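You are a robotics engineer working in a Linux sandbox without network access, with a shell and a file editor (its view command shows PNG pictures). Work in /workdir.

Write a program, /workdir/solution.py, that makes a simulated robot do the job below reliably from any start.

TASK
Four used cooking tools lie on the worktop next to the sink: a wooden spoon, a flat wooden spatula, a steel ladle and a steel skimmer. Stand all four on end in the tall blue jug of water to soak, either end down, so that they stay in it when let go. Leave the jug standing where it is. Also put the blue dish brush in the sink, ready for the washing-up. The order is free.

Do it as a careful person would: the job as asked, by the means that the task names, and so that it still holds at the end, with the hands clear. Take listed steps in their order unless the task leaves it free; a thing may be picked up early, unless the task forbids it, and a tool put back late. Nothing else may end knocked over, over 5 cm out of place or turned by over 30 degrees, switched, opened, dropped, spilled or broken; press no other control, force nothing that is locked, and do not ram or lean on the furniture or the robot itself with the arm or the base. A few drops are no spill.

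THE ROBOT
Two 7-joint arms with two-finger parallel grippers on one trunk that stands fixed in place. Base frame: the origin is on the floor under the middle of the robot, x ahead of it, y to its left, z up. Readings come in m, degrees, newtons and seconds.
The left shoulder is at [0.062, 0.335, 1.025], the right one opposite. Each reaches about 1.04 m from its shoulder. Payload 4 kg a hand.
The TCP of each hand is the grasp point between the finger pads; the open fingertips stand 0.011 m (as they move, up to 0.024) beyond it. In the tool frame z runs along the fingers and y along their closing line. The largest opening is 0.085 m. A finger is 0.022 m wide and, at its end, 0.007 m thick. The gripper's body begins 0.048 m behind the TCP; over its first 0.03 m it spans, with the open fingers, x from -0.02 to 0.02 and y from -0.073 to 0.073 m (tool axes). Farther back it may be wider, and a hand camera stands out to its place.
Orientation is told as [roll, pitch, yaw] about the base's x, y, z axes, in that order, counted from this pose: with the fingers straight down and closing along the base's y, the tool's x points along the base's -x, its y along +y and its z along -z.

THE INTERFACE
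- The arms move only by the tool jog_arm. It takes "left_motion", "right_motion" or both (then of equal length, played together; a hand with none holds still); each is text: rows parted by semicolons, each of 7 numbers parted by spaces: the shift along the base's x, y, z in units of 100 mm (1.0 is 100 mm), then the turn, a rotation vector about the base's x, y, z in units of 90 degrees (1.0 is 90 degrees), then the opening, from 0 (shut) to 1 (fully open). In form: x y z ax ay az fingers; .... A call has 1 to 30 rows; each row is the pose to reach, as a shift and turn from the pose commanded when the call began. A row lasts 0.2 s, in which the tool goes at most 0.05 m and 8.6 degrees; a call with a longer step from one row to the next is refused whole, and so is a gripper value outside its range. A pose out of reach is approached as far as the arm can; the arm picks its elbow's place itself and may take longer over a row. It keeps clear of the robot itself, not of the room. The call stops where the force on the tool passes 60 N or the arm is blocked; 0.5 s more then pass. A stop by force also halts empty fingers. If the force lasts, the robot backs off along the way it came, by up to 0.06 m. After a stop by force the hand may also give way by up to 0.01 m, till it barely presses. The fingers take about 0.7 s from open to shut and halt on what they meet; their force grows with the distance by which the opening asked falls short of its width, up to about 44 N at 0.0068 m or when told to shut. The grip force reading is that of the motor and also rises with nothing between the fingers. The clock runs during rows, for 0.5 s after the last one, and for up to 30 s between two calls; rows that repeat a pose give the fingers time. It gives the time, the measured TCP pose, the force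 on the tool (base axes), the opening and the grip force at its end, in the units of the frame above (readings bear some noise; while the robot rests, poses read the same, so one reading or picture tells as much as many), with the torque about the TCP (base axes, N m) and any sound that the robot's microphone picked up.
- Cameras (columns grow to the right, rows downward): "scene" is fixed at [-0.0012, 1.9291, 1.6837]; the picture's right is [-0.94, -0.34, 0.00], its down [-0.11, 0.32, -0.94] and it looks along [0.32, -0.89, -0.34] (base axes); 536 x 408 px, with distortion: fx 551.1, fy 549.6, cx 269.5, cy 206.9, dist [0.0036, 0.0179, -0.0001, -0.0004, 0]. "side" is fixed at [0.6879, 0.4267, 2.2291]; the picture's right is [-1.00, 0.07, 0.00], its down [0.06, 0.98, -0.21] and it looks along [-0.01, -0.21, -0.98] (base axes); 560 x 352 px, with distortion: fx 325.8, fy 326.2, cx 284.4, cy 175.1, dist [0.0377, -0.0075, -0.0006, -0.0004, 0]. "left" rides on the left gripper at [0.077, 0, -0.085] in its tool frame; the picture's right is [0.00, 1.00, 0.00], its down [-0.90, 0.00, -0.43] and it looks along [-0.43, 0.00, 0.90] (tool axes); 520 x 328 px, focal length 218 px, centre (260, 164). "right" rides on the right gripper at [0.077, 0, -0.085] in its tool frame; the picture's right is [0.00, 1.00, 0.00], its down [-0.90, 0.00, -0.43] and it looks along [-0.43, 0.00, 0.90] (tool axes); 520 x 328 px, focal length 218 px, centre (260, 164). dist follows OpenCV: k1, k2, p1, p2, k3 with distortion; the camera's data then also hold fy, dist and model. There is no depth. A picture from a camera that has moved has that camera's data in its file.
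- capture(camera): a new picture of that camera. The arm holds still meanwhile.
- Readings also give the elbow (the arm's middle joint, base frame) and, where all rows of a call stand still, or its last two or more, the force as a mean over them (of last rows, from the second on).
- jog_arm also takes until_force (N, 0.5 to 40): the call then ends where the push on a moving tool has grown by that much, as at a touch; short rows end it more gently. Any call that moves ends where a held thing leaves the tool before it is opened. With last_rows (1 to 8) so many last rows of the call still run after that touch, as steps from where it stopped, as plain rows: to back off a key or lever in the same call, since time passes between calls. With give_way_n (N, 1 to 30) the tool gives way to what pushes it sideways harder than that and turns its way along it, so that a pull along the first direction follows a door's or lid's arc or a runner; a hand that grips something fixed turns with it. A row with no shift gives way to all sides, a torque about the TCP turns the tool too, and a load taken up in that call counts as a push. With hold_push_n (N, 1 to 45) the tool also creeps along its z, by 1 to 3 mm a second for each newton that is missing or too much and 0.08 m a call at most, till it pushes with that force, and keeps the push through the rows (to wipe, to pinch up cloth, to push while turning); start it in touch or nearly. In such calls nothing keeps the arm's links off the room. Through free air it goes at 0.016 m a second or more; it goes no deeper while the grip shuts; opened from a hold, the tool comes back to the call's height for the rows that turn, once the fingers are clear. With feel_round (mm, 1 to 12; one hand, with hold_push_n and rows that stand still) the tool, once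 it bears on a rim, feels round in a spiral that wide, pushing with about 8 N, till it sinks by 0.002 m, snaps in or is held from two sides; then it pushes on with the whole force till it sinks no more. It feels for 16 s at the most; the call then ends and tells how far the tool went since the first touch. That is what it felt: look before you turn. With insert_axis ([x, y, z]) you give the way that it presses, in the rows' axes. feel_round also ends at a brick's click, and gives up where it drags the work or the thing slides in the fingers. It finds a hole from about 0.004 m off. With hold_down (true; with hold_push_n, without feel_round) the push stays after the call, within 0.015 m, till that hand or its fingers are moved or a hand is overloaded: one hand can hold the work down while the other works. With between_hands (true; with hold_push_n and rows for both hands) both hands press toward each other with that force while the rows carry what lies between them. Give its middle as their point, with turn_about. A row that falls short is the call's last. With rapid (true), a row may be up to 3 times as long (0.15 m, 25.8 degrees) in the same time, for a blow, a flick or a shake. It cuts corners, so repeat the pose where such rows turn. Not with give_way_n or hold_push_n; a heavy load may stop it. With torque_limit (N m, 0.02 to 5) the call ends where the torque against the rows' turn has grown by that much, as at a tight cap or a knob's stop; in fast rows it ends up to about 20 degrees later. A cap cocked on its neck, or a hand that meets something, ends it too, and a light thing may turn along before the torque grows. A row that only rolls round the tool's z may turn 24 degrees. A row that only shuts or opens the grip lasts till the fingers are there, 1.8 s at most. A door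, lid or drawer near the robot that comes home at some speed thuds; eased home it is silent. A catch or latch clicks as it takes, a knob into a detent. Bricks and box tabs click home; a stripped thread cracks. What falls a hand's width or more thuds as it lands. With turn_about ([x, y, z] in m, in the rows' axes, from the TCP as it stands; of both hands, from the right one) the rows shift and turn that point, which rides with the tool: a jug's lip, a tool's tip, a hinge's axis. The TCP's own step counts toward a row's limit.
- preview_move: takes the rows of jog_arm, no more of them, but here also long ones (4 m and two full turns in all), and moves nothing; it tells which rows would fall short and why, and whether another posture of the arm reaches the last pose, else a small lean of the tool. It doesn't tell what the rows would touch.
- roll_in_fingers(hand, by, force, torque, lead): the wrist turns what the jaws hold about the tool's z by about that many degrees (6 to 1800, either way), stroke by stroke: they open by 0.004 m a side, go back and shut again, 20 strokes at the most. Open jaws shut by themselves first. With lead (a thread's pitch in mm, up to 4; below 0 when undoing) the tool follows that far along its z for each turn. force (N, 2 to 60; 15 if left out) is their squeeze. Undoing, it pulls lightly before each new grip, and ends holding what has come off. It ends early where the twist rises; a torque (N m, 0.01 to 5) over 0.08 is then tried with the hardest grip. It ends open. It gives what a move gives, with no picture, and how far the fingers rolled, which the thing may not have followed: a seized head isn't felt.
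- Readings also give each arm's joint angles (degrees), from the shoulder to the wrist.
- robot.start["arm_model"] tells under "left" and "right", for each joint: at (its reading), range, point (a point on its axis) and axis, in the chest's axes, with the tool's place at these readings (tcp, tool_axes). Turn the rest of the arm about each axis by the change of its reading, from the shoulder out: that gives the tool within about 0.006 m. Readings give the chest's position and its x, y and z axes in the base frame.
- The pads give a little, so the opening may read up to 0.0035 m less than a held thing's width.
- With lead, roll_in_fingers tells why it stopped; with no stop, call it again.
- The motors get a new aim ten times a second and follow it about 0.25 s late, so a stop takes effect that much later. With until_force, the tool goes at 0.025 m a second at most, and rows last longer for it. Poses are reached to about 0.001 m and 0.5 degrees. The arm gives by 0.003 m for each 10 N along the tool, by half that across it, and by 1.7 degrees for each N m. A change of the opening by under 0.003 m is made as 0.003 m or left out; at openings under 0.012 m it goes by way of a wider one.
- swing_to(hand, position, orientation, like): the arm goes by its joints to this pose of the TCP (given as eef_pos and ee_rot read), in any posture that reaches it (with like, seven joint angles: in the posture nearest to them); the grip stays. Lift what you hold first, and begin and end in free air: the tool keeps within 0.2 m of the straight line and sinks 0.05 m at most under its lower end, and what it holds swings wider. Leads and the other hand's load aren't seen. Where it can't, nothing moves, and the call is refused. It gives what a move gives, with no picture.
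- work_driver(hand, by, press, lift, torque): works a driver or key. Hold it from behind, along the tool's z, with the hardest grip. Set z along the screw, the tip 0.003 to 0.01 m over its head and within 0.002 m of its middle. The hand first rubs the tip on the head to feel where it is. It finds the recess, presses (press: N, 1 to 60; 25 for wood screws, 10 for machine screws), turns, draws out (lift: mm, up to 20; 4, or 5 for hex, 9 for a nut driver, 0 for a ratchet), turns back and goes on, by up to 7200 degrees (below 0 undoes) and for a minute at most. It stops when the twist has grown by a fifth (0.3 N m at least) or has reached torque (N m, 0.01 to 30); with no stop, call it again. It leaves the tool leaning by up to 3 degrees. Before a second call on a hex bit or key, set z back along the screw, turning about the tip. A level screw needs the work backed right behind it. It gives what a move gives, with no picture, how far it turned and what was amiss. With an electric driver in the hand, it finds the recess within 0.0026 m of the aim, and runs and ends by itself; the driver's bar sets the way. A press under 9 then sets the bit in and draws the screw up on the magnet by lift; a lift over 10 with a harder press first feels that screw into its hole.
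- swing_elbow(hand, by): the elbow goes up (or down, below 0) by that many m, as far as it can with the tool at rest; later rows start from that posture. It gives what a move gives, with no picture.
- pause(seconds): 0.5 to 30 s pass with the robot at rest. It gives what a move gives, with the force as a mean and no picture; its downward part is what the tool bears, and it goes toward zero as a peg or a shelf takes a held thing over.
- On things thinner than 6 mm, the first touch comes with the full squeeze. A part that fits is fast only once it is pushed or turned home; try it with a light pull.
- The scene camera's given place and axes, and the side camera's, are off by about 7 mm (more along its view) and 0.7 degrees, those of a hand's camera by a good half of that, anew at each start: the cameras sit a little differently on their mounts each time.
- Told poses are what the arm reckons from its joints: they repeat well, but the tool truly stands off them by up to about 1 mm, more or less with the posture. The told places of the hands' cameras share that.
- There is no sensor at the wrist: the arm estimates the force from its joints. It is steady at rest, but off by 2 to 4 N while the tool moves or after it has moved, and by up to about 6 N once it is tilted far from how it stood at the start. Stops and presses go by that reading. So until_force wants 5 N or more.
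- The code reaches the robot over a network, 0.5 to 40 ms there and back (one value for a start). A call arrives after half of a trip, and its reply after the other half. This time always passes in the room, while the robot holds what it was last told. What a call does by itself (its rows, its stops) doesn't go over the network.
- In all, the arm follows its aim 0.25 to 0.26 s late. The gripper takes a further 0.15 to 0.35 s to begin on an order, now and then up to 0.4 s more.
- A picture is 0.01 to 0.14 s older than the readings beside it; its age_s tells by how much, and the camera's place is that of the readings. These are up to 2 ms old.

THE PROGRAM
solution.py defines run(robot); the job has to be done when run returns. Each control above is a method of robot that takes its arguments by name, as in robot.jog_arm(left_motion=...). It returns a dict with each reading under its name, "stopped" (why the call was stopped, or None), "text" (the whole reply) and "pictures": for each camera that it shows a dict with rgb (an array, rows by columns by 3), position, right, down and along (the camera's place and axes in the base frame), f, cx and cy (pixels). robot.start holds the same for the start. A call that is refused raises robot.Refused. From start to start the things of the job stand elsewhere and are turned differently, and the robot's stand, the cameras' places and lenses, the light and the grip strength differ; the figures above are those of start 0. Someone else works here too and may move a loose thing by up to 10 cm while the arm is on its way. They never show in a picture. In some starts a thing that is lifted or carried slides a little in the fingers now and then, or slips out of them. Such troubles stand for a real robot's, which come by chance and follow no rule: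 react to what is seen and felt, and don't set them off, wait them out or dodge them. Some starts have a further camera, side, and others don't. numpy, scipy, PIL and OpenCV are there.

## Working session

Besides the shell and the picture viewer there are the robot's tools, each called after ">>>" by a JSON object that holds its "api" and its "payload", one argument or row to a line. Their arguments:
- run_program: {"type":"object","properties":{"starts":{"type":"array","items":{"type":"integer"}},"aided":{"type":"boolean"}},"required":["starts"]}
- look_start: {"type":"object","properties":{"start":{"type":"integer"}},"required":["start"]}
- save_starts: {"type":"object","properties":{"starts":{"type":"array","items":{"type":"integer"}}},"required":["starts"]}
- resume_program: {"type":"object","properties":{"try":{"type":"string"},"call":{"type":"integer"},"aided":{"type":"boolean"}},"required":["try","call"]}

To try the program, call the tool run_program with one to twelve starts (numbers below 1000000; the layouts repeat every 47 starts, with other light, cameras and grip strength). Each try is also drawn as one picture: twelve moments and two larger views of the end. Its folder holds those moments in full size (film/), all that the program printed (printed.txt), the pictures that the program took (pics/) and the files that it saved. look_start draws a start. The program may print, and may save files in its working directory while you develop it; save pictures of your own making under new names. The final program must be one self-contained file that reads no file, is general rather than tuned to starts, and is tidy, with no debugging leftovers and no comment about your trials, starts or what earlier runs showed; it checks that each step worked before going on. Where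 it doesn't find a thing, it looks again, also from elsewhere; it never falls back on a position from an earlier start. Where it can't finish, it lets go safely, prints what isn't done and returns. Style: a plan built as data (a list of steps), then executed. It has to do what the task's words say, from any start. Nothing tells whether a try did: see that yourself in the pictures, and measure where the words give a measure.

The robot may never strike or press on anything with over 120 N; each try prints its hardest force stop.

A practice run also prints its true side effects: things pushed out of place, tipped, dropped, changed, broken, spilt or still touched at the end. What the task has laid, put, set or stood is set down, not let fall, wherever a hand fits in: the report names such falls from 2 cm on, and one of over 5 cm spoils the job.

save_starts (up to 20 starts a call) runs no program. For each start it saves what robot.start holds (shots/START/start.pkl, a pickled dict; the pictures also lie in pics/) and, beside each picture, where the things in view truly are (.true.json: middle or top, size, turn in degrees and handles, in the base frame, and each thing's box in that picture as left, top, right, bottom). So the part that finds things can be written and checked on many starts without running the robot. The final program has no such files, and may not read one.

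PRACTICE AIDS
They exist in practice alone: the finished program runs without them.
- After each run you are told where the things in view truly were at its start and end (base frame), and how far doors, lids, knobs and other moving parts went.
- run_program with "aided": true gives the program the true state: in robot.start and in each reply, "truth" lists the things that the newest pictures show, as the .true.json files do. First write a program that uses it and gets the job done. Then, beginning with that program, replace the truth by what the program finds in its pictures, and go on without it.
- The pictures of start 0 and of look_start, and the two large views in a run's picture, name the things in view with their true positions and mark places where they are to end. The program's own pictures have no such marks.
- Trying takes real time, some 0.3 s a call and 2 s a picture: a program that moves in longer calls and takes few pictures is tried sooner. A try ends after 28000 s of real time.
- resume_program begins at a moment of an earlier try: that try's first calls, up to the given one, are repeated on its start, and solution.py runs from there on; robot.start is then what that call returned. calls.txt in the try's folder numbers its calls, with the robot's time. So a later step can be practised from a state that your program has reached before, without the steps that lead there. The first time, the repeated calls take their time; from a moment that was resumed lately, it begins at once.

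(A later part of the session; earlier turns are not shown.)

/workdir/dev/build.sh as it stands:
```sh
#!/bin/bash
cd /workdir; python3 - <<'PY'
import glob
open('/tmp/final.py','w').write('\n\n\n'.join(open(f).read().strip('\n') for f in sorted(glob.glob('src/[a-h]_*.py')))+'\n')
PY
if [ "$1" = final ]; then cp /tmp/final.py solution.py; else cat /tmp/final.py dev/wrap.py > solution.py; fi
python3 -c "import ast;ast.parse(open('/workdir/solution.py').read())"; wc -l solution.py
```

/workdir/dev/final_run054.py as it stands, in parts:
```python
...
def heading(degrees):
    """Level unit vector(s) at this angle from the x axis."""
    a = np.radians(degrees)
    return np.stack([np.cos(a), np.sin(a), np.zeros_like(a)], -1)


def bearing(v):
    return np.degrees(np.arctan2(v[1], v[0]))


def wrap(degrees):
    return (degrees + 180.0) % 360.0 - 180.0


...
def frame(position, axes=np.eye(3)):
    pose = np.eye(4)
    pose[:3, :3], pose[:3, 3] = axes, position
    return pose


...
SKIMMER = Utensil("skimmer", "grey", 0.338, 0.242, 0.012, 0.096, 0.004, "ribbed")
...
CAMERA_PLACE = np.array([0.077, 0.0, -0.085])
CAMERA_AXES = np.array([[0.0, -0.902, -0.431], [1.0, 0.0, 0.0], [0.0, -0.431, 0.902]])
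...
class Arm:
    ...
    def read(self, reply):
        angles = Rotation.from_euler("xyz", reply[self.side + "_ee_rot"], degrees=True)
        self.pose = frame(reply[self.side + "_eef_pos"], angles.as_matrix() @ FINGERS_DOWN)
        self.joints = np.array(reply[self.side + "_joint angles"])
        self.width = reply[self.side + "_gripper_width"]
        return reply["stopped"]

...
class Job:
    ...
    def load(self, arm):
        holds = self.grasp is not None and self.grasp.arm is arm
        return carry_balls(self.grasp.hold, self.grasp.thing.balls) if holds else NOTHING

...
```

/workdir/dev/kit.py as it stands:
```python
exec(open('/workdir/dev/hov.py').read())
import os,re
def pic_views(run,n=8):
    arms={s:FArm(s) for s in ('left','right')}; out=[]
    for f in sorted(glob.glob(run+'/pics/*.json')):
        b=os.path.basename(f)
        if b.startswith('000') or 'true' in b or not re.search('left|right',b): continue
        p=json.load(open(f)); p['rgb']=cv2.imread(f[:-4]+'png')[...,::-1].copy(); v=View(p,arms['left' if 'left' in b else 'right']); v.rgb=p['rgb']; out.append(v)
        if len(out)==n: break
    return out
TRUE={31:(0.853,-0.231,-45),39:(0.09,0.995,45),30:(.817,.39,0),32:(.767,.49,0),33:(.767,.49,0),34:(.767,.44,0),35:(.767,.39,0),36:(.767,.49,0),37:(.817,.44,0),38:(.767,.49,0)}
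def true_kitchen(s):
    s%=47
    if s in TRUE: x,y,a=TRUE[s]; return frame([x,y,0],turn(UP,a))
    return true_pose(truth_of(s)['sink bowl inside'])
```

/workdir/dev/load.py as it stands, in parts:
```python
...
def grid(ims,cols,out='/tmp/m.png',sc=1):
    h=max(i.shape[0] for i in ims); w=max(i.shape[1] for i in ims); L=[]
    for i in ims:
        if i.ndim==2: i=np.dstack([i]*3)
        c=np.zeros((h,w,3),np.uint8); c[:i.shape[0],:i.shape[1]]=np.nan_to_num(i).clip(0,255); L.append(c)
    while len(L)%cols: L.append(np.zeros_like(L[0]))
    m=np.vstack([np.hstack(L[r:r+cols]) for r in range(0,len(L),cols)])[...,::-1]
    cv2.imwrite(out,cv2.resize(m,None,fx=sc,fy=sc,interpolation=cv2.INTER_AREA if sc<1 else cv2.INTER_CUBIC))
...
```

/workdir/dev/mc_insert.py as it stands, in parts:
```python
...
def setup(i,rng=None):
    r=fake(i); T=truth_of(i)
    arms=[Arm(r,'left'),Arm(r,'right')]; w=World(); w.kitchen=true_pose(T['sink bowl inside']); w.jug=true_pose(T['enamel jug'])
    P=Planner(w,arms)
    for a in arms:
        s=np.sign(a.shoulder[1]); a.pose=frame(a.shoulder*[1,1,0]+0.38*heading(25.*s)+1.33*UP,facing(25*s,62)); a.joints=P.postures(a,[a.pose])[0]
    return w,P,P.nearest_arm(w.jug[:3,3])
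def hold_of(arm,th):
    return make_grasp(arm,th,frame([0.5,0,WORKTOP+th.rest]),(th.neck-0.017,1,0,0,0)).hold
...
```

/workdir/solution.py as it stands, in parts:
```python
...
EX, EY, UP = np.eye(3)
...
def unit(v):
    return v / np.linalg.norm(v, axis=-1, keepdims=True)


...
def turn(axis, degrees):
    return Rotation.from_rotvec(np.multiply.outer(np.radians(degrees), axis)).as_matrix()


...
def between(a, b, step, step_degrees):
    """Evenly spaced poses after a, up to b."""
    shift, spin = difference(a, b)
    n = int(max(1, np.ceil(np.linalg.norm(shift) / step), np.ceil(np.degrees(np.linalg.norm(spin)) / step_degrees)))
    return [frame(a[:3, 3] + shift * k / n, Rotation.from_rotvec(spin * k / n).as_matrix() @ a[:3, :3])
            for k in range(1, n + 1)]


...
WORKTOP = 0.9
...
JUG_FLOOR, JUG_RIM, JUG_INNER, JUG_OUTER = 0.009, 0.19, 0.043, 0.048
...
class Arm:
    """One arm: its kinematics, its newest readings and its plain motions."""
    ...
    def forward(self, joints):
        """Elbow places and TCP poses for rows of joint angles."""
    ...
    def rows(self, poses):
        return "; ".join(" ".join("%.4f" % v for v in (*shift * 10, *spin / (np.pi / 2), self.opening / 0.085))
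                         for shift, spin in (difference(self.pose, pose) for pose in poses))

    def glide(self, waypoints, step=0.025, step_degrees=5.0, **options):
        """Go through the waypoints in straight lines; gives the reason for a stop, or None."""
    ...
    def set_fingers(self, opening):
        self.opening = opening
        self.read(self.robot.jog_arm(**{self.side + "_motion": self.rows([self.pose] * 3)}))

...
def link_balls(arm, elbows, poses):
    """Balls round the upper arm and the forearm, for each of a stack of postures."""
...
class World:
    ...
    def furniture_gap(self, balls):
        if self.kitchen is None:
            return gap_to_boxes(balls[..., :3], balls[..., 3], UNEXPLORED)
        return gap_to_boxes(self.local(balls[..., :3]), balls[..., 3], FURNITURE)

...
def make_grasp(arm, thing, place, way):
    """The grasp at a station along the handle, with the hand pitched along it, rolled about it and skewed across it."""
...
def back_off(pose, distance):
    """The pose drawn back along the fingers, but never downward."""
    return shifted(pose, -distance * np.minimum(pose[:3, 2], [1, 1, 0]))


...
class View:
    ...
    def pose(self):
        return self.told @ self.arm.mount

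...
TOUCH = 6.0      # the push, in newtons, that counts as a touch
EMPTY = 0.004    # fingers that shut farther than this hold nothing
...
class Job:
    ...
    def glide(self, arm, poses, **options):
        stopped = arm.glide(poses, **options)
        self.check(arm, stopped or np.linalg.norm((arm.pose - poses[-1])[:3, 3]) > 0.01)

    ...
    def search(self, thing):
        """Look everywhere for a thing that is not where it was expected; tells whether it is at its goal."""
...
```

>>> {"api": "run_program", "payload": {
  "starts": [4741,4700,4739,4701,4704,4709,4714,4719,4726,4731,4738,4705]
}}

```text
start 4741: the program ran to its end; ended at 442 s after 187 calls; force stops 0; side effects: none; picture: runs/054_start4741/film.png
truly, at the start (base frame, m): wooden spoon middle [0.667, 0.128, 0.904], turned 0.0 degrees; enamel jug middle [1.019, -0.216, 0.995], turned -31.0 degrees; wooden spatula middle [0.557, 0.073, 0.904], turned 0.0 degrees; ladle middle [0.675, -0.249, 0.913], turned 158.0 degrees; skimmer middle [0.577, -0.208, 0.902], turned 0.0 degrees; dish brush middle [0.836, 0.052, 0.92], turned 167.0 degrees; sink bowl inside top [0.767, 0.54, 0.73], turned -90.0 degrees
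truly, at the end (base frame, m): wooden spoon middle [1.0, -0.223, 1.05], turned -114.0 degrees; enamel jug middle [1.018, -0.213, 0.995], turned -24.0 degrees; wooden spatula middle [1.008, -0.226, 1.056], turned -119.0 degrees; ladle middle [0.997, -0.176, 1.052], turned -11.0 degrees; skimmer middle [0.984, -0.18, 1.062], turned -15.0 degrees; dish brush middle [0.765, 0.456, 0.75], turned -150.0 degrees; sink bowl inside top [0.767, 0.54, 0.73], turned -90.0 degrees
truly, parts that move: tap lever turns from 0 (shut) to 40 (open) degrees: -0 at the start, -0 to -0 on the way, -0 at the end; tap spout turns from 0 (shut) to 60 (open) degrees: 0 at the start, 0 to 0 on the way, 0 at the end

start 4700: the program ran to its end; ended at 592 s after 227 calls; force stops 0; side effects: none; picture: runs/054_start4700/film.png
truly, at the start (base frame, m): wooden spoon middle [0.667, 0.228, 0.904], turned 0.0 degrees; enamel jug middle [1.03, -0.081, 0.995], turned 43.0 degrees; wooden spatula middle [0.557, 0.173, 0.904], turned 0.0 degrees; ladle middle [0.675, -0.149, 0.913], turned 158.0 degrees; skimmer middle [0.577, -0.108, 0.902], turned 0.0 degrees; dish brush middle [0.838, 0.209, 0.92], turned -104.0 degrees; sink bowl inside top [0.767, 0.64, 0.73], turned -90.0 degrees
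truly, at the end (base frame, m): wooden spoon middle [0.989, -0.113, 1.047], turned -45.0 degrees; enamel jug middle [1.026, -0.085, 0.995], turned 33.0 degrees; wooden spatula middle [0.982, -0.083, 1.056], turned 169.0 degrees; ladle middle [1.008, -0.074, 1.055], turned -159.0 degrees; skimmer middle [1.033, -0.086, 1.065], turned 18.0 degrees; dish brush middle [0.769, 0.591, 0.75], turned -49.0 degrees; sink bowl inside top [0.767, 0.64, 0.73], turned -90.0 degrees
truly, parts that move: tap lever turns from 0 (shut) to 40 (open) degrees: -0 at the start, -0 to -0 on the way, -0 at the end; tap spout turns from 0 (shut) to 60 (open) degrees: 0 at the start, 0 to 0 on the way, 0 at the end; sink unit cupboard door turns from 0 (shut) to 94 (open) degrees: 0 at the start, 0 to 0 on the way, 0 at the end

start 4739: the program ran to its end; ended at 454 s after 191 calls; force stops 0; side effects: none; picture: runs/054_start4739/film.png
truly, at the start (base frame, m): wooden spoon middle [0.311, 0.633, 0.904], turned 45.0 degrees; enamel jug middle [0.75, 0.72, 0.995], turned -26.0 degrees; wooden spatula middle [0.272, 0.516, 0.904], turned 45.0 degrees; ladle middle [0.583, 0.372, 0.913], turned -157.0 degrees; skimmer middle [0.485, 0.331, 0.902], turned 45.0 degrees; dish brush middle [0.378, 0.764, 0.92], turned 165.0 degrees; sink bowl inside top [0.09, 0.995, 0.73], turned -45.0 degrees
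truly, at the end (base frame, m): wooden spoon middle [0.727, 0.744, 1.051], turned 4.0 degrees; enamel jug middle [0.749, 0.718, 0.995], turned -31.0 degrees; wooden spatula middle [0.722, 0.754, 1.054], turned -127.0 degrees; ladle middle [0.705, 0.741, 1.051], turned 74.0 degrees; skimmer middle [0.743, 0.753, 1.064], turned -3.0 degrees; dish brush middle [0.175, 0.905, 0.75], turned 60.0 degrees; sink bowl inside top [0.09, 0.995, 0.73], turned -45.0 degrees
truly, parts that move: tap lever turns from 0 (shut) to 40 (open) degrees: -0 at the start, -0 to -0 on the way, -0 at the end; tap spout turns from 0 (shut) to 60 (open) degrees: 0 at the start, 0 to 0 on the way, 0 at the end; sink unit cupboard door turns from 0 (shut) to 94 (open) degrees: 0 at the start, 0 to 0 on the way, 0 at the end

start 4701: the program ran to its end; ended at 744 s after 337 calls; force stops 0; side effects: enamel jug tipped; spilled 550 ml or g; enamel jug was pushed out of place; something was spilt; picture: runs/054_start4701/film.png
truly, at the start (base frame, m): wooden spoon middle [0.667, 0.028, 0.904], turned 0.0 degrees; enamel jug middle [0.981, -0.296, 0.995], turned 57.0 degrees; wooden spatula middle [0.557, -0.027, 0.904], turned 0.0 degrees; ladle middle [0.675, -0.349, 0.913], turned 158.0 degrees; skimmer middle [0.577, -0.308, 0.902], turned 0.0 degrees; dish brush middle [0.882, -0.035, 0.92], turned -176.0 degrees; sink bowl inside top [0.767, 0.44, 0.73], turned -90.0 degrees
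truly, at the end (base frame, m): wooden spoon middle [0.667, 0.028, 0.904], turned 0.0 degrees; enamel jug middle [0.958, -0.207, 0.938], turned 1.0 degrees; wooden spatula middle [0.968, -0.094, 0.924], turned 160.0 degrees; ladle middle [0.912, -0.051, 0.913], turned 4.0 degrees; skimmer middle [1.03, -0.176, 0.902], turned 2.0 degrees; dish brush middle [0.772, 0.439, 0.75], turned -121.0 degrees; sink bowl inside top [0.767, 0.44, 0.73], turned -90.0 degrees
truly, parts that move: tap lever turns from 0 (shut) to 40 (open) degrees: -0 at the start, -0 to -0 on the way, -0 at the end; tap spout turns from 0 (shut) to 60 (open) degrees: 0 at the start, 0 to 0 on the way, 0 at the end; sink unit cupboard door turns from 0 (shut) to 94 (open) degrees: 0 at the start, 0 to 0 on the way, 0 at the end
Not done: stand the wooden spoon in the jug (the jug is not to be seen).

start 4704: the program ran to its end; ended at 722 s after 296 calls; force stops 0; side effects: none; picture: runs/054_start4704/film.png
truly, at the start (base frame, m): wooden spoon middle [0.717, 0.028, 0.904], turned 0.0 degrees; enamel jug middle [0.988, -0.096, 0.995], turned -76.0 degrees; wooden spatula middle [0.607, -0.027, 0.904], turned 0.0 degrees; ladle middle [0.725, -0.349, 0.913], turned 158.0 degrees; skimmer middle [0.627, -0.308, 0.902], turned 0.0 degrees; dish brush middle [0.861, 0.038, 0.92], turned 87.0 degrees; sink bowl inside top [0.817, 0.44, 0.73], turned -90.0 degrees
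truly, at the end (base frame, m): wooden spoon middle [0.987, -0.061, 1.053], turned -66.0 degrees; enamel jug middle [0.988, -0.096, 0.995], turned -76.0 degrees; wooden spatula middle [1.007, -0.06, 1.054], turned -78.0 degrees; ladle middle [0.985, -0.047, 1.053], turned -58.0 degrees; skimmer middle [0.994, -0.056, 1.066], turned -58.0 degrees; dish brush middle [0.825, 0.398, 0.75], turned -148.0 degrees; sink bowl inside top [0.817, 0.44, 0.73], turned -90.0 degrees
truly, parts that move: tap lever turns from 0 (shut) to 40 (open) degrees: -0 at the start, -0 to -0 on the way, -0 at the end; tap spout turns from 0 (shut) to 60 (open) degrees: 0 at the start, 0 to 0 on the way, 0 at the end; right sink unit sink cupboard door turns from 0 (shut) to 94 (open) degrees: 0 at the start, 0 to 0 on the way, 0 at the end; sink unit cupboard door turns from 0 (shut) to 94 (open) degrees: 0 at the start, 0 to 0 on the way, 0 at the end

start 4709: the program ran to its end; ended at 420 s after 166 calls; force stops 0; side effects: none; picture: runs/054_start4709/film.png
truly, at the start (base frame, m): wooden spoon middle [0.527, -0.488, 0.904], turned -45.0 degrees; enamel jug middle [0.515, -0.882, 0.995], turned 79.0 degrees; wooden spatula middle [0.41, -0.449, 0.904], turned -45.0 degrees; ladle middle [0.266, -0.759, 0.913], turned 113.0 degrees; skimmer middle [0.225, -0.661, 0.902], turned -45.0 degrees; dish brush middle [0.636, -0.617, 0.92], turned -122.0 degrees; sink bowl inside top [0.889, -0.267, 0.73], turned -135.0 degrees
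truly, at the end (base frame, m): wooden spoon middle [0.507, -0.895, 1.054], turned -94.0 degrees; enamel jug middle [0.514, -0.882, 0.995], turned 79.0 degrees; wooden spatula middle [0.522, -0.929, 1.054], turned -158.0 degrees; ladle middle [0.534, -0.899, 1.051], turned -77.0 degrees; skimmer middle [0.52, -0.881, 1.062], turned -66.0 degrees; dish brush middle [0.8, -0.359, 0.75], turned 120.0 degrees; sink bowl inside top [0.889, -0.267, 0.73], turned -135.0 degrees
truly, parts that move: tap lever turns from 0 (shut) to 40 (open) degrees: -0 at the start, -0 to -0 on the way, -0 at the end; tap spout turns from 0 (shut) to 60 (open) degrees: 0 at the start, 0 to 0 on the way, 0 at the end; right sink unit sink cupboard door turns from 0 (shut) to 94 (open) degrees: 0 at the start, 0 to 0 on the way, 0 at the end; sink unit cupboard door turns from 0 (shut) to 94 (open) degrees: 0 at the start, 0 to 0 on the way, 0 at the end

start 4714: the program ran to its end; ended at 458 s after 186 calls; force stops 0; side effects: none; picture: runs/054_start4714/film.png
truly, at the start (base frame, m): wooden spoon middle [0.717, 0.078, 0.904], turned 0.0 degrees; enamel jug middle [0.992, -0.143, 0.995], turned -29.0 degrees; wooden spatula middle [0.607, 0.023, 0.904], turned 0.0 degrees; ladle middle [0.725, -0.299, 0.913], turned 158.0 degrees; skimmer middle [0.627, -0.258, 0.902], turned 0.0 degrees; dish brush middle [0.892, 0.092, 0.92], turned 107.0 degrees; sink bowl inside top [0.817, 0.49, 0.73], turned -90.0 degrees
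truly, at the end (base frame, m): wooden spoon middle [0.973, -0.118, 1.052], turned -41.0 degrees; enamel jug middle [0.992, -0.143, 0.995], turned -28.0 degrees; wooden spatula middle [0.996, -0.125, 1.054], turned -83.0 degrees; ladle middle [0.975, -0.106, 1.053], turned -54.0 degrees; skimmer middle [0.984, -0.115, 1.065], turned -48.0 degrees; dish brush middle [0.818, 0.452, 0.75], turned -148.0 degrees; sink bowl inside top [0.817, 0.49, 0.73], turned -90.0 degrees
truly, parts that move: tap lever turns from 0 (shut) to 40 (open) degrees: -0 at the start, -0 to -0 on the way, -0 at the end; tap spout turns from 0 (shut) to 60 (open) degrees: 0 at the start, 0 to 0 on the way, 0 at the end

start 4719: the program ran to its end; ended at 505 s after 206 calls; force stops 0; side effects: none; picture: runs/054_start4719/film.png
truly, at the start (base frame, m): wooden spoon middle [0.717, 0.078, 0.904], turned 0.0 degrees; enamel jug middle [0.956, -0.185, 0.995], turned -1.0 degrees; wooden spatula middle [0.607, 0.023, 0.904], turned 0.0 degrees; ladle middle [0.725, -0.299, 0.913], turned 158.0 degrees; skimmer middle [0.627, -0.258, 0.902], turned 0.0 degrees; dish brush middle [0.896, 0.083, 0.92], turned -81.0 degrees; sink bowl inside top [0.817, 0.49, 0.73], turned -90.0 degrees
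truly, at the end (base frame, m): wooden spoon middle [0.922, -0.166, 1.05], turned -37.0 degrees; enamel jug middle [0.955, -0.185, 0.995], turned -1.0 degrees; wooden spatula middle [0.957, -0.179, 1.054], turned -86.0 degrees; ladle middle [0.941, -0.159, 1.052], turned -29.0 degrees; skimmer middle [0.928, -0.152, 1.067], turned -33.0 degrees; dish brush middle [0.817, 0.407, 0.75], turned 11.0 degrees; sink bowl inside top [0.817, 0.49, 0.73], turned -90.0 degrees
truly, parts that move: tap lever turns from 0 (shut) to 40 (open) degrees: -0 at the start, -0 to -0 on the way, -0 at the end; tap spout turns from 0 (shut) to 60 (open) degrees: 0 at the start, 0 to 0 on the way, 0 at the end

start 4726: the program ran to its end; ended at 534 s after 212 calls; force stops 0; side effects: none; picture: runs/054_start4726/film.png
truly, at the start (base frame, m): wooden spoon middle [0.667, 0.078, 0.904], turned 0.0 degrees; enamel jug middle [0.977, -0.334, 0.995], turned -30.0 degrees; wooden spatula middle [0.557, 0.023, 0.904], turned 0.0 degrees; ladle middle [0.675, -0.299, 0.913], turned 158.0 degrees; skimmer middle [0.577, -0.258, 0.902], turned 0.0 degrees; dish brush middle [0.946, -0.085, 0.92], turned -80.0 degrees; sink bowl inside top [0.767, 0.49, 0.73], turned -90.0 degrees
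truly, at the end (base frame, m): wooden spoon middle [0.959, -0.333, 1.054], turned -118.0 degrees; enamel jug middle [0.977, -0.334, 0.995], turned -30.0 degrees; wooden spatula middle [0.977, -0.34, 1.055], turned -125.0 degrees; ladle middle [0.96, -0.346, 1.051], turned -175.0 degrees; skimmer middle [0.984, -0.31, 1.064], turned -110.0 degrees; dish brush middle [0.764, 0.452, 0.75], turned -48.0 degrees; sink bowl inside top [0.767, 0.49, 0.73], turned -90.0 degrees
truly, parts that move: tap lever turns from 0 (shut) to 40 (open) degrees: -0 at the start, -0 to -0 on the way, -0 at the end; tap spout turns from 0 (shut) to 60 (open) degrees: 0 at the start, 0 to 0 on the way, 0 at the end; sink unit cupboard door turns from 0 (shut) to 94 (open) degrees: 0 at the start, 0 to 0 on the way, 0 at the end

start 4731: the program ran to its end; ended at 382 s after 160 calls; force stops 0; side effects: none; picture: runs/054_start4731/film.png
truly, at the start (base frame, m): wooden spoon middle [0.491, -0.452, 0.904], turned -45.0 degrees; enamel jug middle [0.595, -0.825, 0.995], turned 108.0 degrees; wooden spatula middle [0.375, -0.413, 0.904], turned -45.0 degrees; ladle middle [0.231, -0.724, 0.913], turned 113.0 degrees; skimmer middle [0.19, -0.626, 0.902], turned -45.0 degrees; dish brush middle [0.528, -0.641, 0.92], turned 51.0 degrees; sink bowl inside top [0.853, -0.231, 0.73], turned -135.0 degrees
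truly, at the end (base frame, m): wooden spoon middle [0.605, -0.856, 1.058], turned -107.0 degrees; enamel jug middle [0.595, -0.827, 0.995], turned 109.0 degrees; wooden spatula middle [0.627, -0.841, 1.053], turned -76.0 degrees; ladle middle [0.614, -0.83, 1.052], turned -65.0 degrees; skimmer middle [0.627, -0.86, 1.063], turned -55.0 degrees; dish brush middle [0.764, -0.324, 0.75], turned 120.0 degrees; sink bowl inside top [0.853, -0.231, 0.73], turned -135.0 degrees
truly, parts that move: tap lever turns from 0 (shut) to 40 (open) degrees: -0 at the start, -0 to -0 on the way, -0 at the end; tap spout turns from 0 (shut) to 60 (open) degrees: 0 at the start, 0 to 0 on the way, 0 at the end; right sink unit sink cupboard door turns from 0 (shut) to 94 (open) degrees: 0 at the start, 0 to 0 on the way, 0 at the end; sink unit cupboard door turns from 0 (shut) to 94 (open) degrees: 0 at the start, 0 to 0 on the way, 0 at the end

start 4738: the program ran to its end; ended at 447 s after 187 calls; force stops 0; side effects: none; picture: runs/054_start4738/film.png
truly, at the start (base frame, m): wooden spoon middle [0.667, 0.078, 0.904], turned 0.0 degrees; enamel jug middle [0.993, -0.125, 0.995], turned 54.0 degrees; wooden spatula middle [0.557, 0.023, 0.904], turned 0.0 degrees; ladle middle [0.675, -0.299, 0.913], turned 158.0 degrees; skimmer middle [0.577, -0.258, 0.902], turned 0.0 degrees; dish brush middle [0.856, 0.026, 0.92], turned 88.0 degrees; sink bowl inside top [0.767, 0.49, 0.73], turned -90.0 degrees
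truly, at the end (base frame, m): wooden spoon middle [0.978, -0.141, 1.055], turned -58.0 degrees; enamel jug middle [0.993, -0.125, 0.995], turned 53.0 degrees; wooden spatula middle [0.994, -0.124, 1.054], turned -62.0 degrees; ladle middle [0.975, -0.122, 1.052], turned -24.0 degrees; skimmer middle [0.991, -0.143, 1.07], turned -55.0 degrees; dish brush middle [0.765, 0.453, 0.75], turned -148.0 degrees; sink bowl inside top [0.767, 0.49, 0.73], turned -90.0 degrees
truly, parts that move: tap lever turns from 0 (shut) to 40 (open) degrees: -0 at the start, -0 to -0 on the way, -0 at the end; tap spout turns from 0 (shut) to 60 (open) degrees: 0 at the start, 0 to 0 on the way, 0 at the end; right sink unit sink cupboard door turns from 0 (shut) to 94 (open) degrees: 0 at the start, 0 to 0 on the way, 0 at the end; sink unit cupboard door turns from 0 (shut) to 94 (open) degrees: 0 at the start, 0 to 0 on the way, 0 at the end

start 4705: the program ran to its end; ended at 406 s after 166 calls; force stops 0; side effects: none; picture: runs/054_start4705/film.png
truly, at the start (base frame, m): wooden spoon middle [0.452, 0.491, 0.904], turned 45.0 degrees; enamel jug middle [0.798, 0.659, 0.995], turned 132.0 degrees; wooden spatula middle [0.413, 0.375, 0.904], turned 45.0 degrees; ladle middle [0.724, 0.231, 0.913], turned -157.0 degrees; skimmer middle [0.626, 0.19, 0.902], turned 45.0 degrees; dish brush middle [0.532, 0.581, 0.92], turned -38.0 degrees; sink bowl inside top [0.231, 0.853, 0.73], turned -45.0 degrees
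truly, at the end (base frame, m): wooden spoon middle [0.82, 0.635, 1.053], turned -148.0 degrees; enamel jug middle [0.798, 0.659, 0.995], turned 132.0 degrees; wooden spatula middle [0.819, 0.667, 1.053], turned 6.0 degrees; ladle middle [0.84, 0.632, 1.052], turned -98.0 degrees; skimmer middle [0.806, 0.615, 1.06], turned -9.0 degrees; dish brush middle [0.317, 0.767, 0.75], turned 60.0 degrees; sink bowl inside top [0.231, 0.853, 0.73], turned -45.0 degrees
truly, parts that move: tap lever turns from 0 (shut) to 40 (open) degrees: -0 at the start, -0 to -0 on the way, -0 at the end; tap spout turns from 0 (shut) to 60 (open) degrees: 0 at the start, 0 to 0 on the way, 0 at the end; sink unit cupboard door turns from 0 (shut) to 94 (open) degrees: 0 at the start, 0 to 0 on the way, 0 at the end
```

```bash
cd /workdir; sed -n 70,175p runs/054_start4701/calls.txt | awk '{printf "%s %s %s | ", $1,$2,substr($4,1,4)} END{print ""}'; ls runs/054_start4701/pics | grep png | tr '\n' ' ' | sed 's/.png//g; s/_right/r/g; s/_left/l/g'; ls runs/054_start4701/film
```

```text
70 175.9 jog_ | 71 177.8 jog_ | 72 180.4 swin | 73 180.4 capt | 74 182.2 swin | 75 182.2 capt | 76 186.6 swin | 77 190.6 swin | 78 190.6 capt | 79 195.9 jog_ | 80 197.6 swin | 81 197.6 capt | 82 200.4 jog_ | 83 201.3 jog_ | 84 203.2 jog_ | 85 205.0 jog_ | 86 205.0 prev | 87 210.3 jog_ | 88 210.3 capt | 89 210.8 prev | 90 218.8 jog_ | 91 218.8 prev | 92 218.8 capt | 93 222.8 jog_ | 94 229.3 jog_ | 95 231.8 jog_ | 96 231.8 capt | 97 236.4 jog_ | 98 240.7 jog_ | 99 242.2 jog_ | 100 245.3 jog_ | 101 247.3 jog_ | 102 250.5 swin | 103 250.6 capt | 104 252.8 swin | 105 252.9 capt | 106 256.9 swin | 107 260.4 swin | 108 260.4 capt | 109 266.0 jog_ | 110 267.4 swin | 111 267.4 capt | 112 270.1 jog_ | 113 272.4 jog_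 | 114 274.1 jog_ | 115 275.9 jog_ | 116 275.9 prev | 117 278.5 jog_ | 118 280.2 jog_ | 119 282.1 jog_ | 120 285.5 swin | 121 285.5 capt | 122 288.8 swin | 123 288.8 capt | 124 292.1 swin | 125 292.1 capt | 126 295.5 swin | 127 295.5 capt | 128 306.0 swin | 129 306.0 capt | 130 310.2 swin | 131 313.6 swin | 132 313.7 capt | 133 318.5 jog_ | 134 320.0 swin | 135 320.0 capt | 136 322.7 jog_ | 137 325.2 jog_ | 138 327.1 jog_ | 139 328.8 jog_ | 140 328.8 prev | 141 334.2 jog_ | 142 334.2 capt | 143 336.2 prev | 144 339.7 jog_ | 145 339.7 prev | 146 339.7 capt | 147 343.0 jog_ | 148 347.7 jog_ | 149 349.1 jog_ | 150 350.3 jog_ | 151 356.6 jog_ | 152 358.2 prev | 153 360.0 jog_ | 154 360.1 prev | 155 360.1 capt | 156 364.0 jog_ | 157 370.7 jog_ | 158 372.4 jog_ | 159 373.6 jog_ | 160 376.3 jog_ | 161 380.1 swin | 162 383.9 swin | 163 387.4 swin | 164 387.5 capt | 165 390.8 swin | 166 390.8 capt | 167 394.0 swin | 168 394.1 capt | 169 397.4 swin | 170 397.4 capt | 171 409.4 swin | 172 409.4 capt | 173 412.4 swin | 174 412.5 capt | 175 416.0 swin | 
000l 000r 000_scene 000_side 005l 008l 012r 014r 017r 019r 022r 024r 028l 032l 055l 059r 063r 066r 075r 079r 084r 093r 095r 099r 102r 110r 115r 120r 128r 130r 134r 137r 148r 151r 153r 155r 158r 161r 164r 172r 177r 187r 197r 199r 201r 203r 206r 208r 210r 212r 215r 217r 219r 221r 224r 227r 230r 235r 237r 239r 242r 244r 249r 251r 253r 255r 258r 262r 264r 266r 268r 270r 274r 276r 278r 280r 282r 287r 289r 292r 294r 296r 299r 301r 303r 305r 307r 313r 315r 317r 319r 321r 325r 328r 330r 332r 334r 339r 341r 343r 345r 348r 351r 353r 355r 357r 359r 362r 364r 367r 369r 371r 374r 376r 378r 380r 00_0s.png
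01_30s.png
02_73s.png
03_104s.png
04_135s.png
05_180s.png
06_245s.png
07_306s.png
08_380s.png
09_486s.png
10_608s.png
11_744s.png
```

View /workdir/runs/054_start4701/film.png

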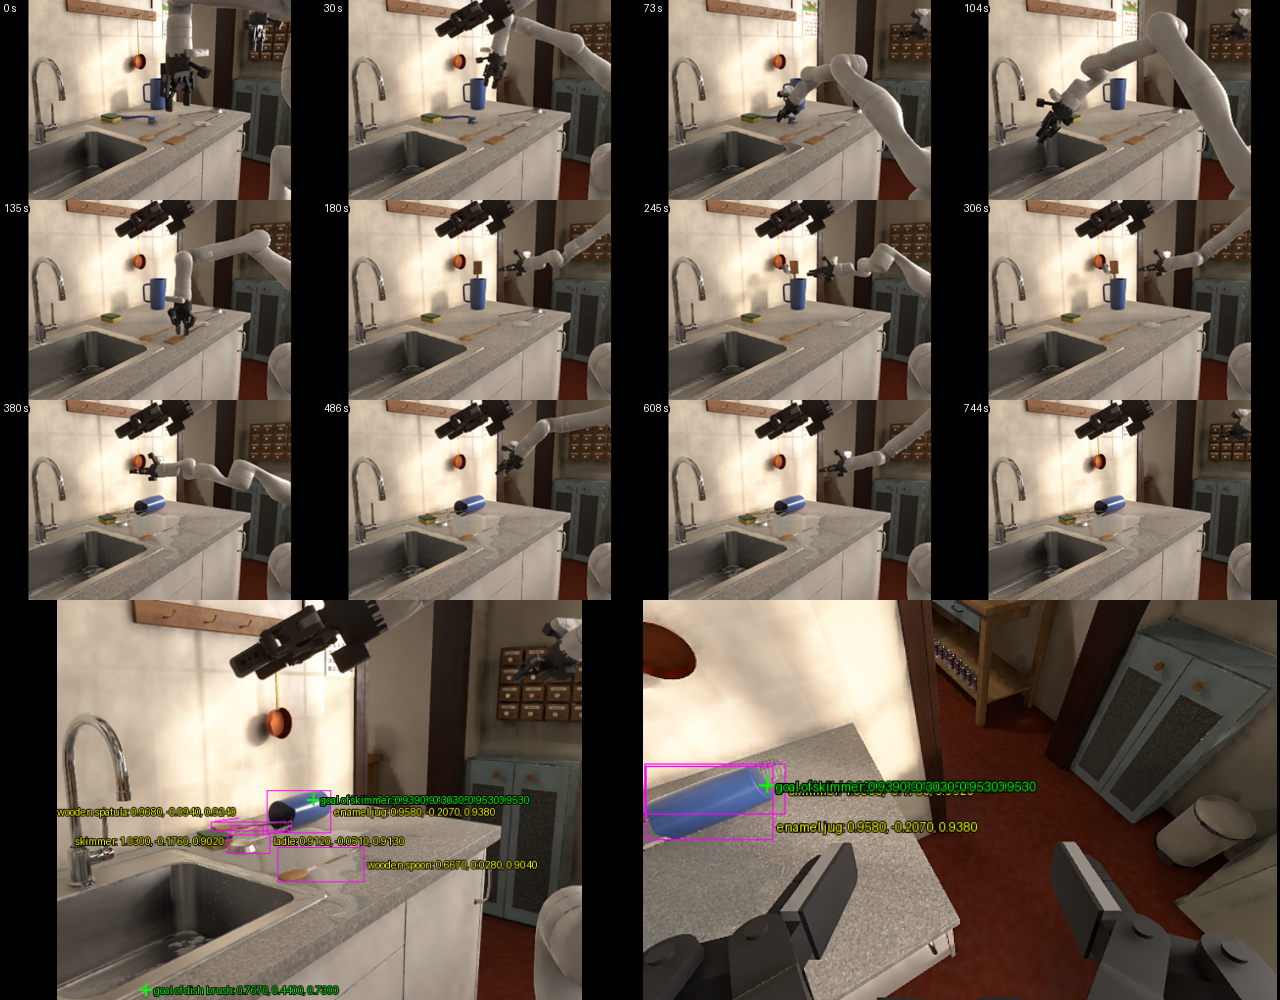

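```bash
cd /workdir; cat > /tmp/s.py <<'EOF'
__name__='x'
exec(open('/workdir/dev/mc_insert.py').read())
w,P,arm=setup(1); away=bearing(w.jug[:3,3]-arm.shoulder); print('jug',w.jug[:3,3],'away',away)
ims=[]
for n in (158,172,177,187,197,206):
    f='/workdir/runs/054_start4701/pics/%03d_right'%n; p=json.load(open(f+'.json')); im=cv2.imread(f+'.png')[...,::-1].copy(); ims.append(im)
    cam=frame(p['position'],Rotation.from_matrix(np.transpose([p['right'],p['down'],p['along']])).as_matrix()); tcp=cam@np.linalg.inv(frame(CAMERA_PLACE,CAMERA_AXES)); t=tcp@hold_of(arm,SKIMMER)
    print(n,'tcp',tcp[:3,3],'approach %.0f'%wrap(bearing(tcp[:3,2])-away),'tip-jug',t[:3,3]-w.jug[:3,3]+0.12*heading(away),'tilt %.0f toward %.0f'%(np.degrees(np.arccos(min(1,t[2,0]))),wrap(bearing(t[:3,0])-away)))
grid(ims,2)
EOF
python3 /tmp/s.py
```

```text
jug [ 0.967 -0.317  0.9  ] away 0.8101081891265415
158 tcp [ 0.775 -0.324  1.163] approach -0 tip-jug [-0.097 -0.006  0.038] tilt 12 toward -0
172 tcp [ 0.649 -0.207  1.16 ] approach 21 tip-jug [-0.176  0.119  0.035] tilt 0 toward 110
177 tcp [ 0.829 -0.308  1.349] approach -15 tip-jug [0.005 0.006 0.224] tilt 0 toward -132
187 tcp [ 0.772 -0.271  1.327] approach -14 tip-jug [ 0.011 -0.008  0.225] tilt 21 toward 141
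197 tcp [ 0.649 -0.014  1.117] approach 60 tip-jug [-0.303  0.121  0.137] tilt 75 toward 59
206 tcp [ 0.641 -0.038  1.111] approach 69 tip-jug [-0.174  0.078  0.115] tilt 71 toward 97
```

View /tmp/m.png

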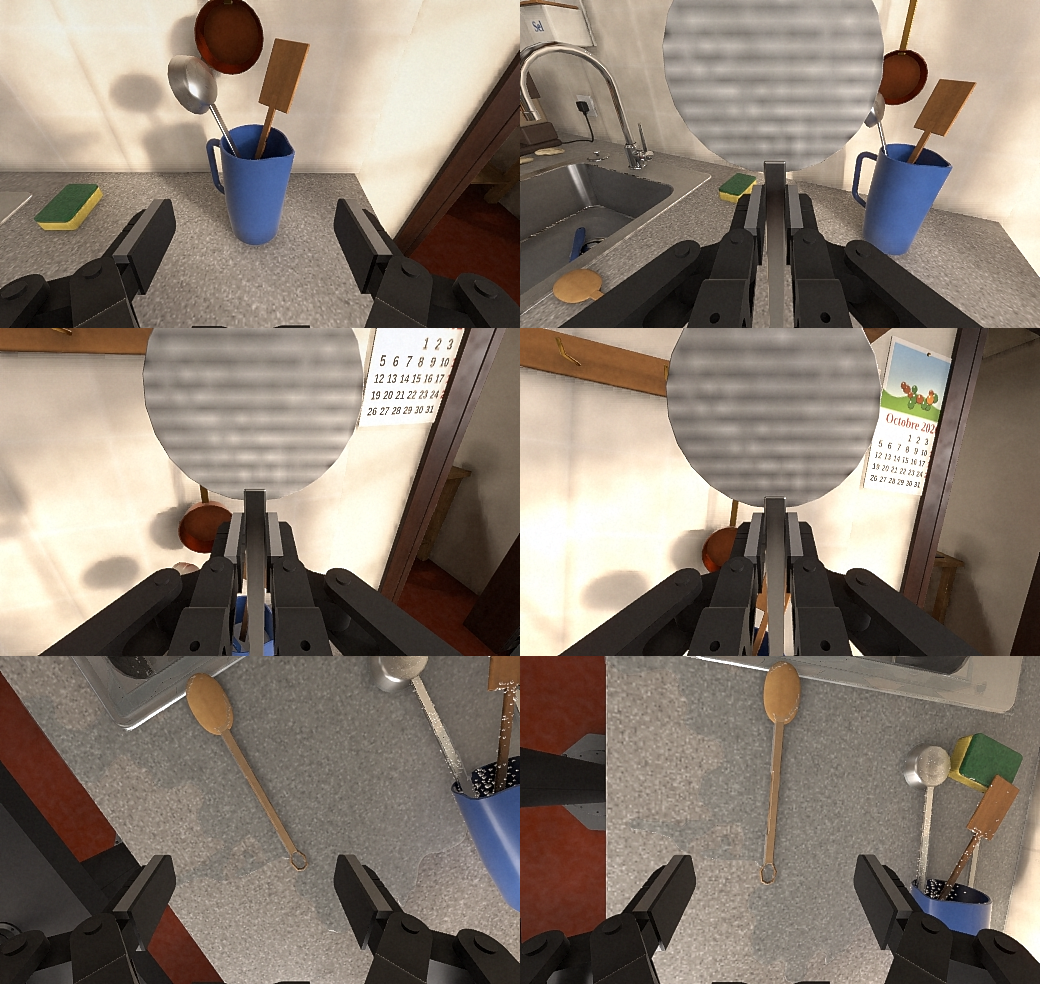

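```bash
cd /workdir; dev/build.sh final; cat > dev/probe_tip.py <<'EOF'

def run(robot):
    np.set_printoptions(precision=3,suppress=True)
    arm=Arm(robot,'right'); arm.opening=0.0
    hold=make_grasp(arm,SKIMMER,frame([0.5,0,WORKTOP+SKIMMER.rest]),(SKIMMER.neck-0.017,1,0,0,0)).hold
    place=arm.pose@hold; toward=heading(0.8+140.); over=np.cross(UP,toward)
    floor=place[:3,3]+0.008*toward-(JUG_RIM+0.015)*UP; print('floor',floor)
    inside=frame(floor-0.02*toward+0.09*UP,place[:3,:3])@np.linalg.inv(hold)
    bottom=frame(floor-0.028*toward+0.012*UP,turn(over,-6.)@place[:3,:3])@np.linalg.inv(hold)
    def show(tag,rep=None):
        if rep: print(tag,rep['right_eef_pos'],rep['right_wrist_force'],rep['right_gripper_width'],rep['stopped'],[l[:120] for l in rep['text'].split('\n') if 'sound' in l or 'thud' in l])
        r=robot.capture(camera='scene')
        print('   ',[(t['name'][-7:],t['centre'],t['yaw'],t['tilt']) for t in r['truth'] if t['name'] in ('ladle','skimmer','wooden spatula','enamel jug')])
    show('start')
    poses=between(arm.pose,inside,0.005,5.0)+between(inside,bottom,0.005,5.0); print(len(poses))
    for a in range(0,len(poses),N):
        rep=robot.jog_arm(right_motion=arm.rows(poses[a:a+N]),until_force=TOUCH); st=arm.read(rep); show('rows %d'%a,rep); robot.capture(camera='right')
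        if st: break
    if arm.width<EMPTY:
        arm.set_fingers(0.04); show('open'); arm.glide([back_off(arm.pose,0.1)],step=0.012); show('back')
N=30
EOF
cat dev/probe_tip.py >> solution.py
```

```text
1878 solution.py
```

>>> {"api": "resume_program", "payload": {
  "try": "054_start4701",
  "call": 156,
  "aided": true
}}

```text
start 4701: the program ran to its end; ended at 376 s after 8 calls; force stops 0; side effects: enamel jug tipped; spilled 577 ml or g; enamel jug was pushed out of place; tool rail skimmer was dropped, not set down; something was spilt; pressed on sinkrun with the arm or base; picture: runs/055_start4701/film.png
truly, at the start (base frame, m): wooden spoon middle [0.667, 0.028, 0.904], turned 0.0 degrees; enamel jug middle [0.981, -0.296, 0.995], turned 57.0 degrees; wooden spatula middle [0.557, -0.027, 0.904], turned 0.0 degrees; ladle middle [0.675, -0.349, 0.913], turned 158.0 degrees; skimmer middle [0.577, -0.308, 0.902], turned 0.0 degrees; dish brush middle [0.882, -0.035, 0.92], turned -176.0 degrees; sink bowl inside top [0.767, 0.44, 0.73], turned -90.0 degrees
truly, at the end (base frame, m): wooden spoon middle [0.667, 0.028, 0.904], turned 0.0 degrees; enamel jug middle [0.965, -0.182, 0.938], turned 4.0 degrees; wooden spatula middle [0.952, -0.08, 0.922], turned 179.0 degrees; ladle middle [0.903, -0.014, 0.911], turned 13.0 degrees; skimmer middle [0.83, 0.007, 0.909], turned -138.0 degrees; dish brush middle [0.772, 0.439, 0.75], turned -121.0 degrees; sink bowl inside top [0.767, 0.44, 0.73], turned -90.0 degrees; small copper pan middle [1.085, -0.28, 1.318], turned -90.0 degrees
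truly, parts that move: tap lever turns from 0 (shut) to 40 (open) degrees: -0 at the start, -0 to -0 on the way, -0 at the end; tap spout turns from 0 (shut) to 60 (open) degrees: 0 at the start, 0 to 0 on the way, 0 at the end; sink unit cupboard door turns from 0 (shut) to 94 (open) degrees: 0 at the start, 0 to 0 on the way, 0 at the end
floor [ 0.971 -0.319  0.913]
    [('mel jug', [0.981, -0.296, 0.995], 57.0, 0), ('spatula', [0.991, -0.33, 1.053], -125.0, 158), ('ladle', [0.973, -0.293, 1.051], -20.0, 156), ('skimmer', [0.929, -0.286, 1.271], -106.0, 159)]
39
rows 0 [0.8988, -0.2682, 1.216] [5.7, 0.5, 4.5] 0.0 stopped in row 29 (right hand): the arm was blocked (forearm on something outside); the commanded pose is now the measured one []
    [('mel jug', [0.984, -0.218, 0.972], 42.0, 54), ('spatula', [0.97, -0.162, 1.011], 167.0, 111), ('ladle', [0.956, -0.175, 1.012], 20.0, 107), ('skimmer', [0.912, -0.138, 1.108], 93.0, 142)]
    [('mel jug', [0.965, -0.183, 0.938], 4.0, 91), ('spatula', [0.952, -0.08, 0.922], 179.0, 95), ('ladle', [0.903, -0.014, 0.911], 13.0, 91), ('skimmer', [0.83, 0.007, 0.909], -138.0, 87)]
    [('mel jug', [0.965, -0.182, 0.938], 4.0, 91), ('spatula', [0.952, -0.08, 0.922], 179.0, 95), ('ladle', [0.903, -0.014, 0.911], 13.0, 91), ('skimmer', [0.83, 0.007, 0.909], -138.0, 87)]
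```

```bash
cd /workdir; ls runs/055_start4701/film; ls runs/055_start4701/pics | grep png | tail -6 | tr '\n' ' '; python3 - <<'EOF'
import cv2,glob,numpy as np
fs=sorted(glob.glob('/workdir/runs/055_start4701/pics/*.png'))[-5:-1]
ims=[cv2.resize(cv2.imread(f),(620,460)) for f in fs]
cv2.imwrite('/tmp/m.png',np.vstack([np.hstack(ims[:2]),np.hstack(ims[2:])]))
EOF
```

```text
00_0s.png
01_20s.png
02_66s.png
03_91s.png
04_110s.png
05_147s.png
06_180s.png
07_232s.png
08_274s.png
09_323s.png
10_371s.png
11_376s.png
190_scene.png 192_scene.png 193_right.png 195_scene.png 197_scene.png 
```

View /tmp/m.png

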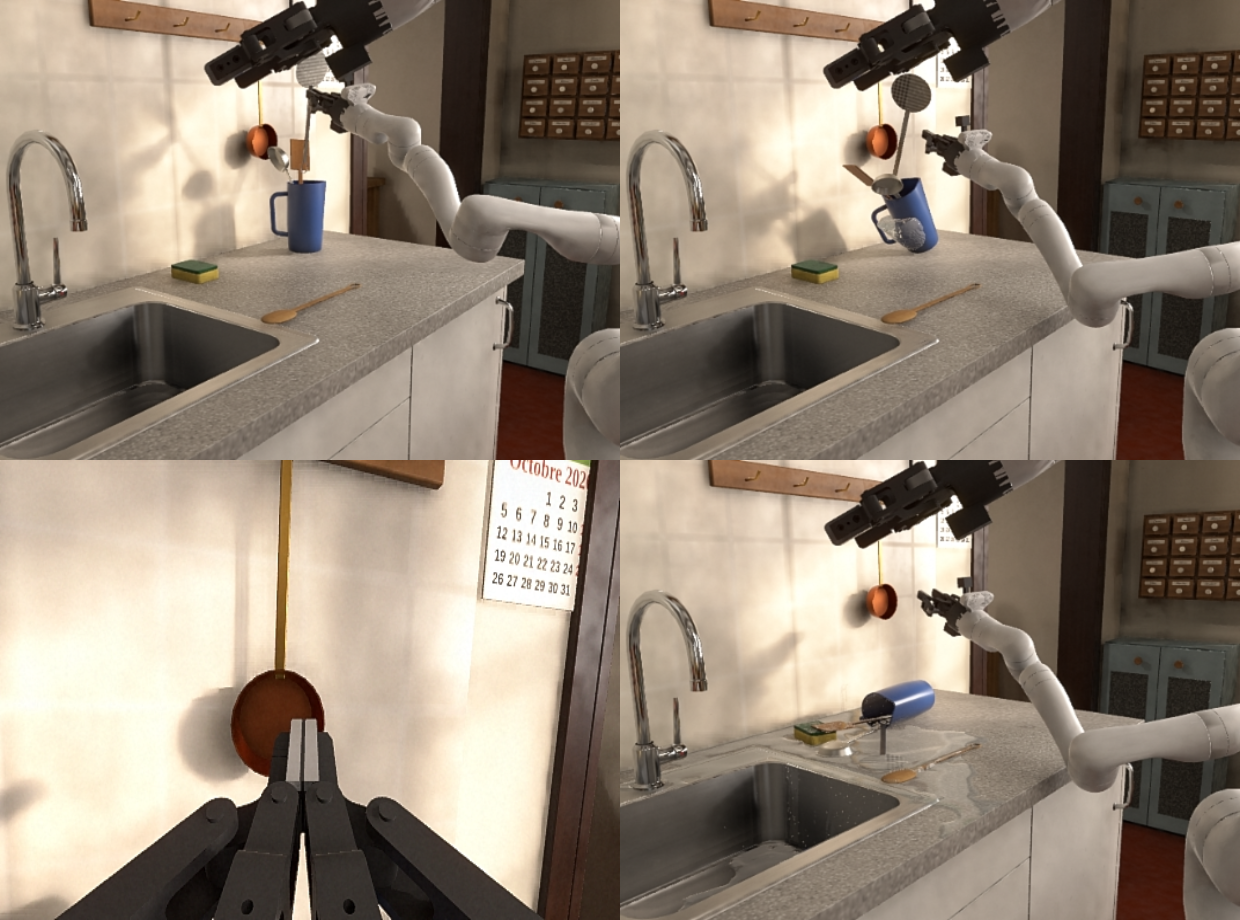

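```bash
cd /workdir; sed -i 's/^N=30/N=3/; s/show(.rows %d.%a,rep); robot.capture(camera=.right.)/show("rows %d"%a,rep)/; s/rep\[.right_gripper_width.\],rep/rep["right_gripper_width"],rep["right_elbow"],np.round(rep["right_joint angles"]),rep/' solution.py; tail -14 solution.py | cut -c1-200; cat > /tmp/el.py <<'EOF'
__name__='x'
exec(open('/workdir/dev/mc_insert.py').read())
out=[]
for f in sorted(glob.glob('/workdir/runs/0[45][358]_*/raw.txt')):
    s=int(f.split('start')[1].split('/')[0]); w,P,_=setup(s%47)
    for arm in P.arms:
        L=[(int(l.split()[0]),[float(x) for x in re.search(r'\[([-\d ]+)\] \|',l).group(1).split()]) for l in open(f) if l.split()[2]==arm.side[0]]
        J=np.array([j for _,j in L]); el,po=arm.forward(J); g=w.furniture_gap(link_balls(arm,el,po)[:,:9])
        wr=po[:,:3,3]-arm.HAND*po[:,:3,2]-arm.shoulder; al=unit(wr); rise=unit(UP-al*al[:,2:]); e=el-arm.shoulder; sw=np.degrees(np.arctan2((e*np.cross(al,rise)).sum(1),(e*rise).sum(1)))
        k=np.abs(sw).argmax()
        if abs(sw[k])>85 or g.min()<0.08: out.append('%s%s sw%.0f@%d gap%.2f'%(f[14:].split('/')[0].replace('start',''),arm.side[0],sw[k],L[k][0],g.min()))
print(len(glob.glob('/workdir/runs/0[45][358]_*/raw.txt')),' | '.join(out))
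EOF
OMP_NUM_THREADS=1 python3 /tmp/el.py
```

```text
    inside=frame(floor-0.02*toward+0.09*UP,place[:3,:3])@np.linalg.inv(hold)
    bottom=frame(floor-0.028*toward+0.012*UP,turn(over,-6.)@place[:3,:3])@np.linalg.inv(hold)
    def show(tag,rep=None):
        if rep: print(tag,rep['right_eef_pos'],rep['right_wrist_force'],rep["right_gripper_width"],rep["right_elbow"],np.round(rep["right_joint angles"]),rep['stopped'],[l[:120] for l in rep['text'].s
        r=robot.capture(camera='scene')
        print('   ',[(t['name'][-7:],t['centre'],t['yaw'],t['tilt']) for t in r['truth'] if t['name'] in ('ladle','skimmer','wooden spatula','enamel jug')])
    show('start')
    poses=between(arm.pose,inside,0.005,5.0)+between(inside,bottom,0.005,5.0); print(len(poses))
    for a in range(0,len(poses),N):
        rep=robot.jog_arm(right_motion=arm.rows(poses[a:a+N]),until_force=TOUCH); st=arm.read(rep); show("rows %d"%a,rep)
        if st: break
    if arm.width<EMPTY:
        arm.set_fingers(0.04); show('open'); arm.glide([back_off(arm.pose,0.1)],step=0.012); show('back')
N=3
36 045_101l sw-85@138 gap0.11 | 045_188r sw91@160 gap0.16 | 045_197r sw94@165 gap0.12 | 045_199r sw91@154 gap0.12 | 045_80r sw100@123 gap0.17 | 048_65r sw132@197 gap0.02 | 053_1034r sw88@161 gap0.11 | 053_1051r sw85@57 gap0.17 | 053_1073l sw-105@168 gap0.04 | 053_1074r sw-88@146 gap0.16 | 053_1080l sw-85@127 gap0.07
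```

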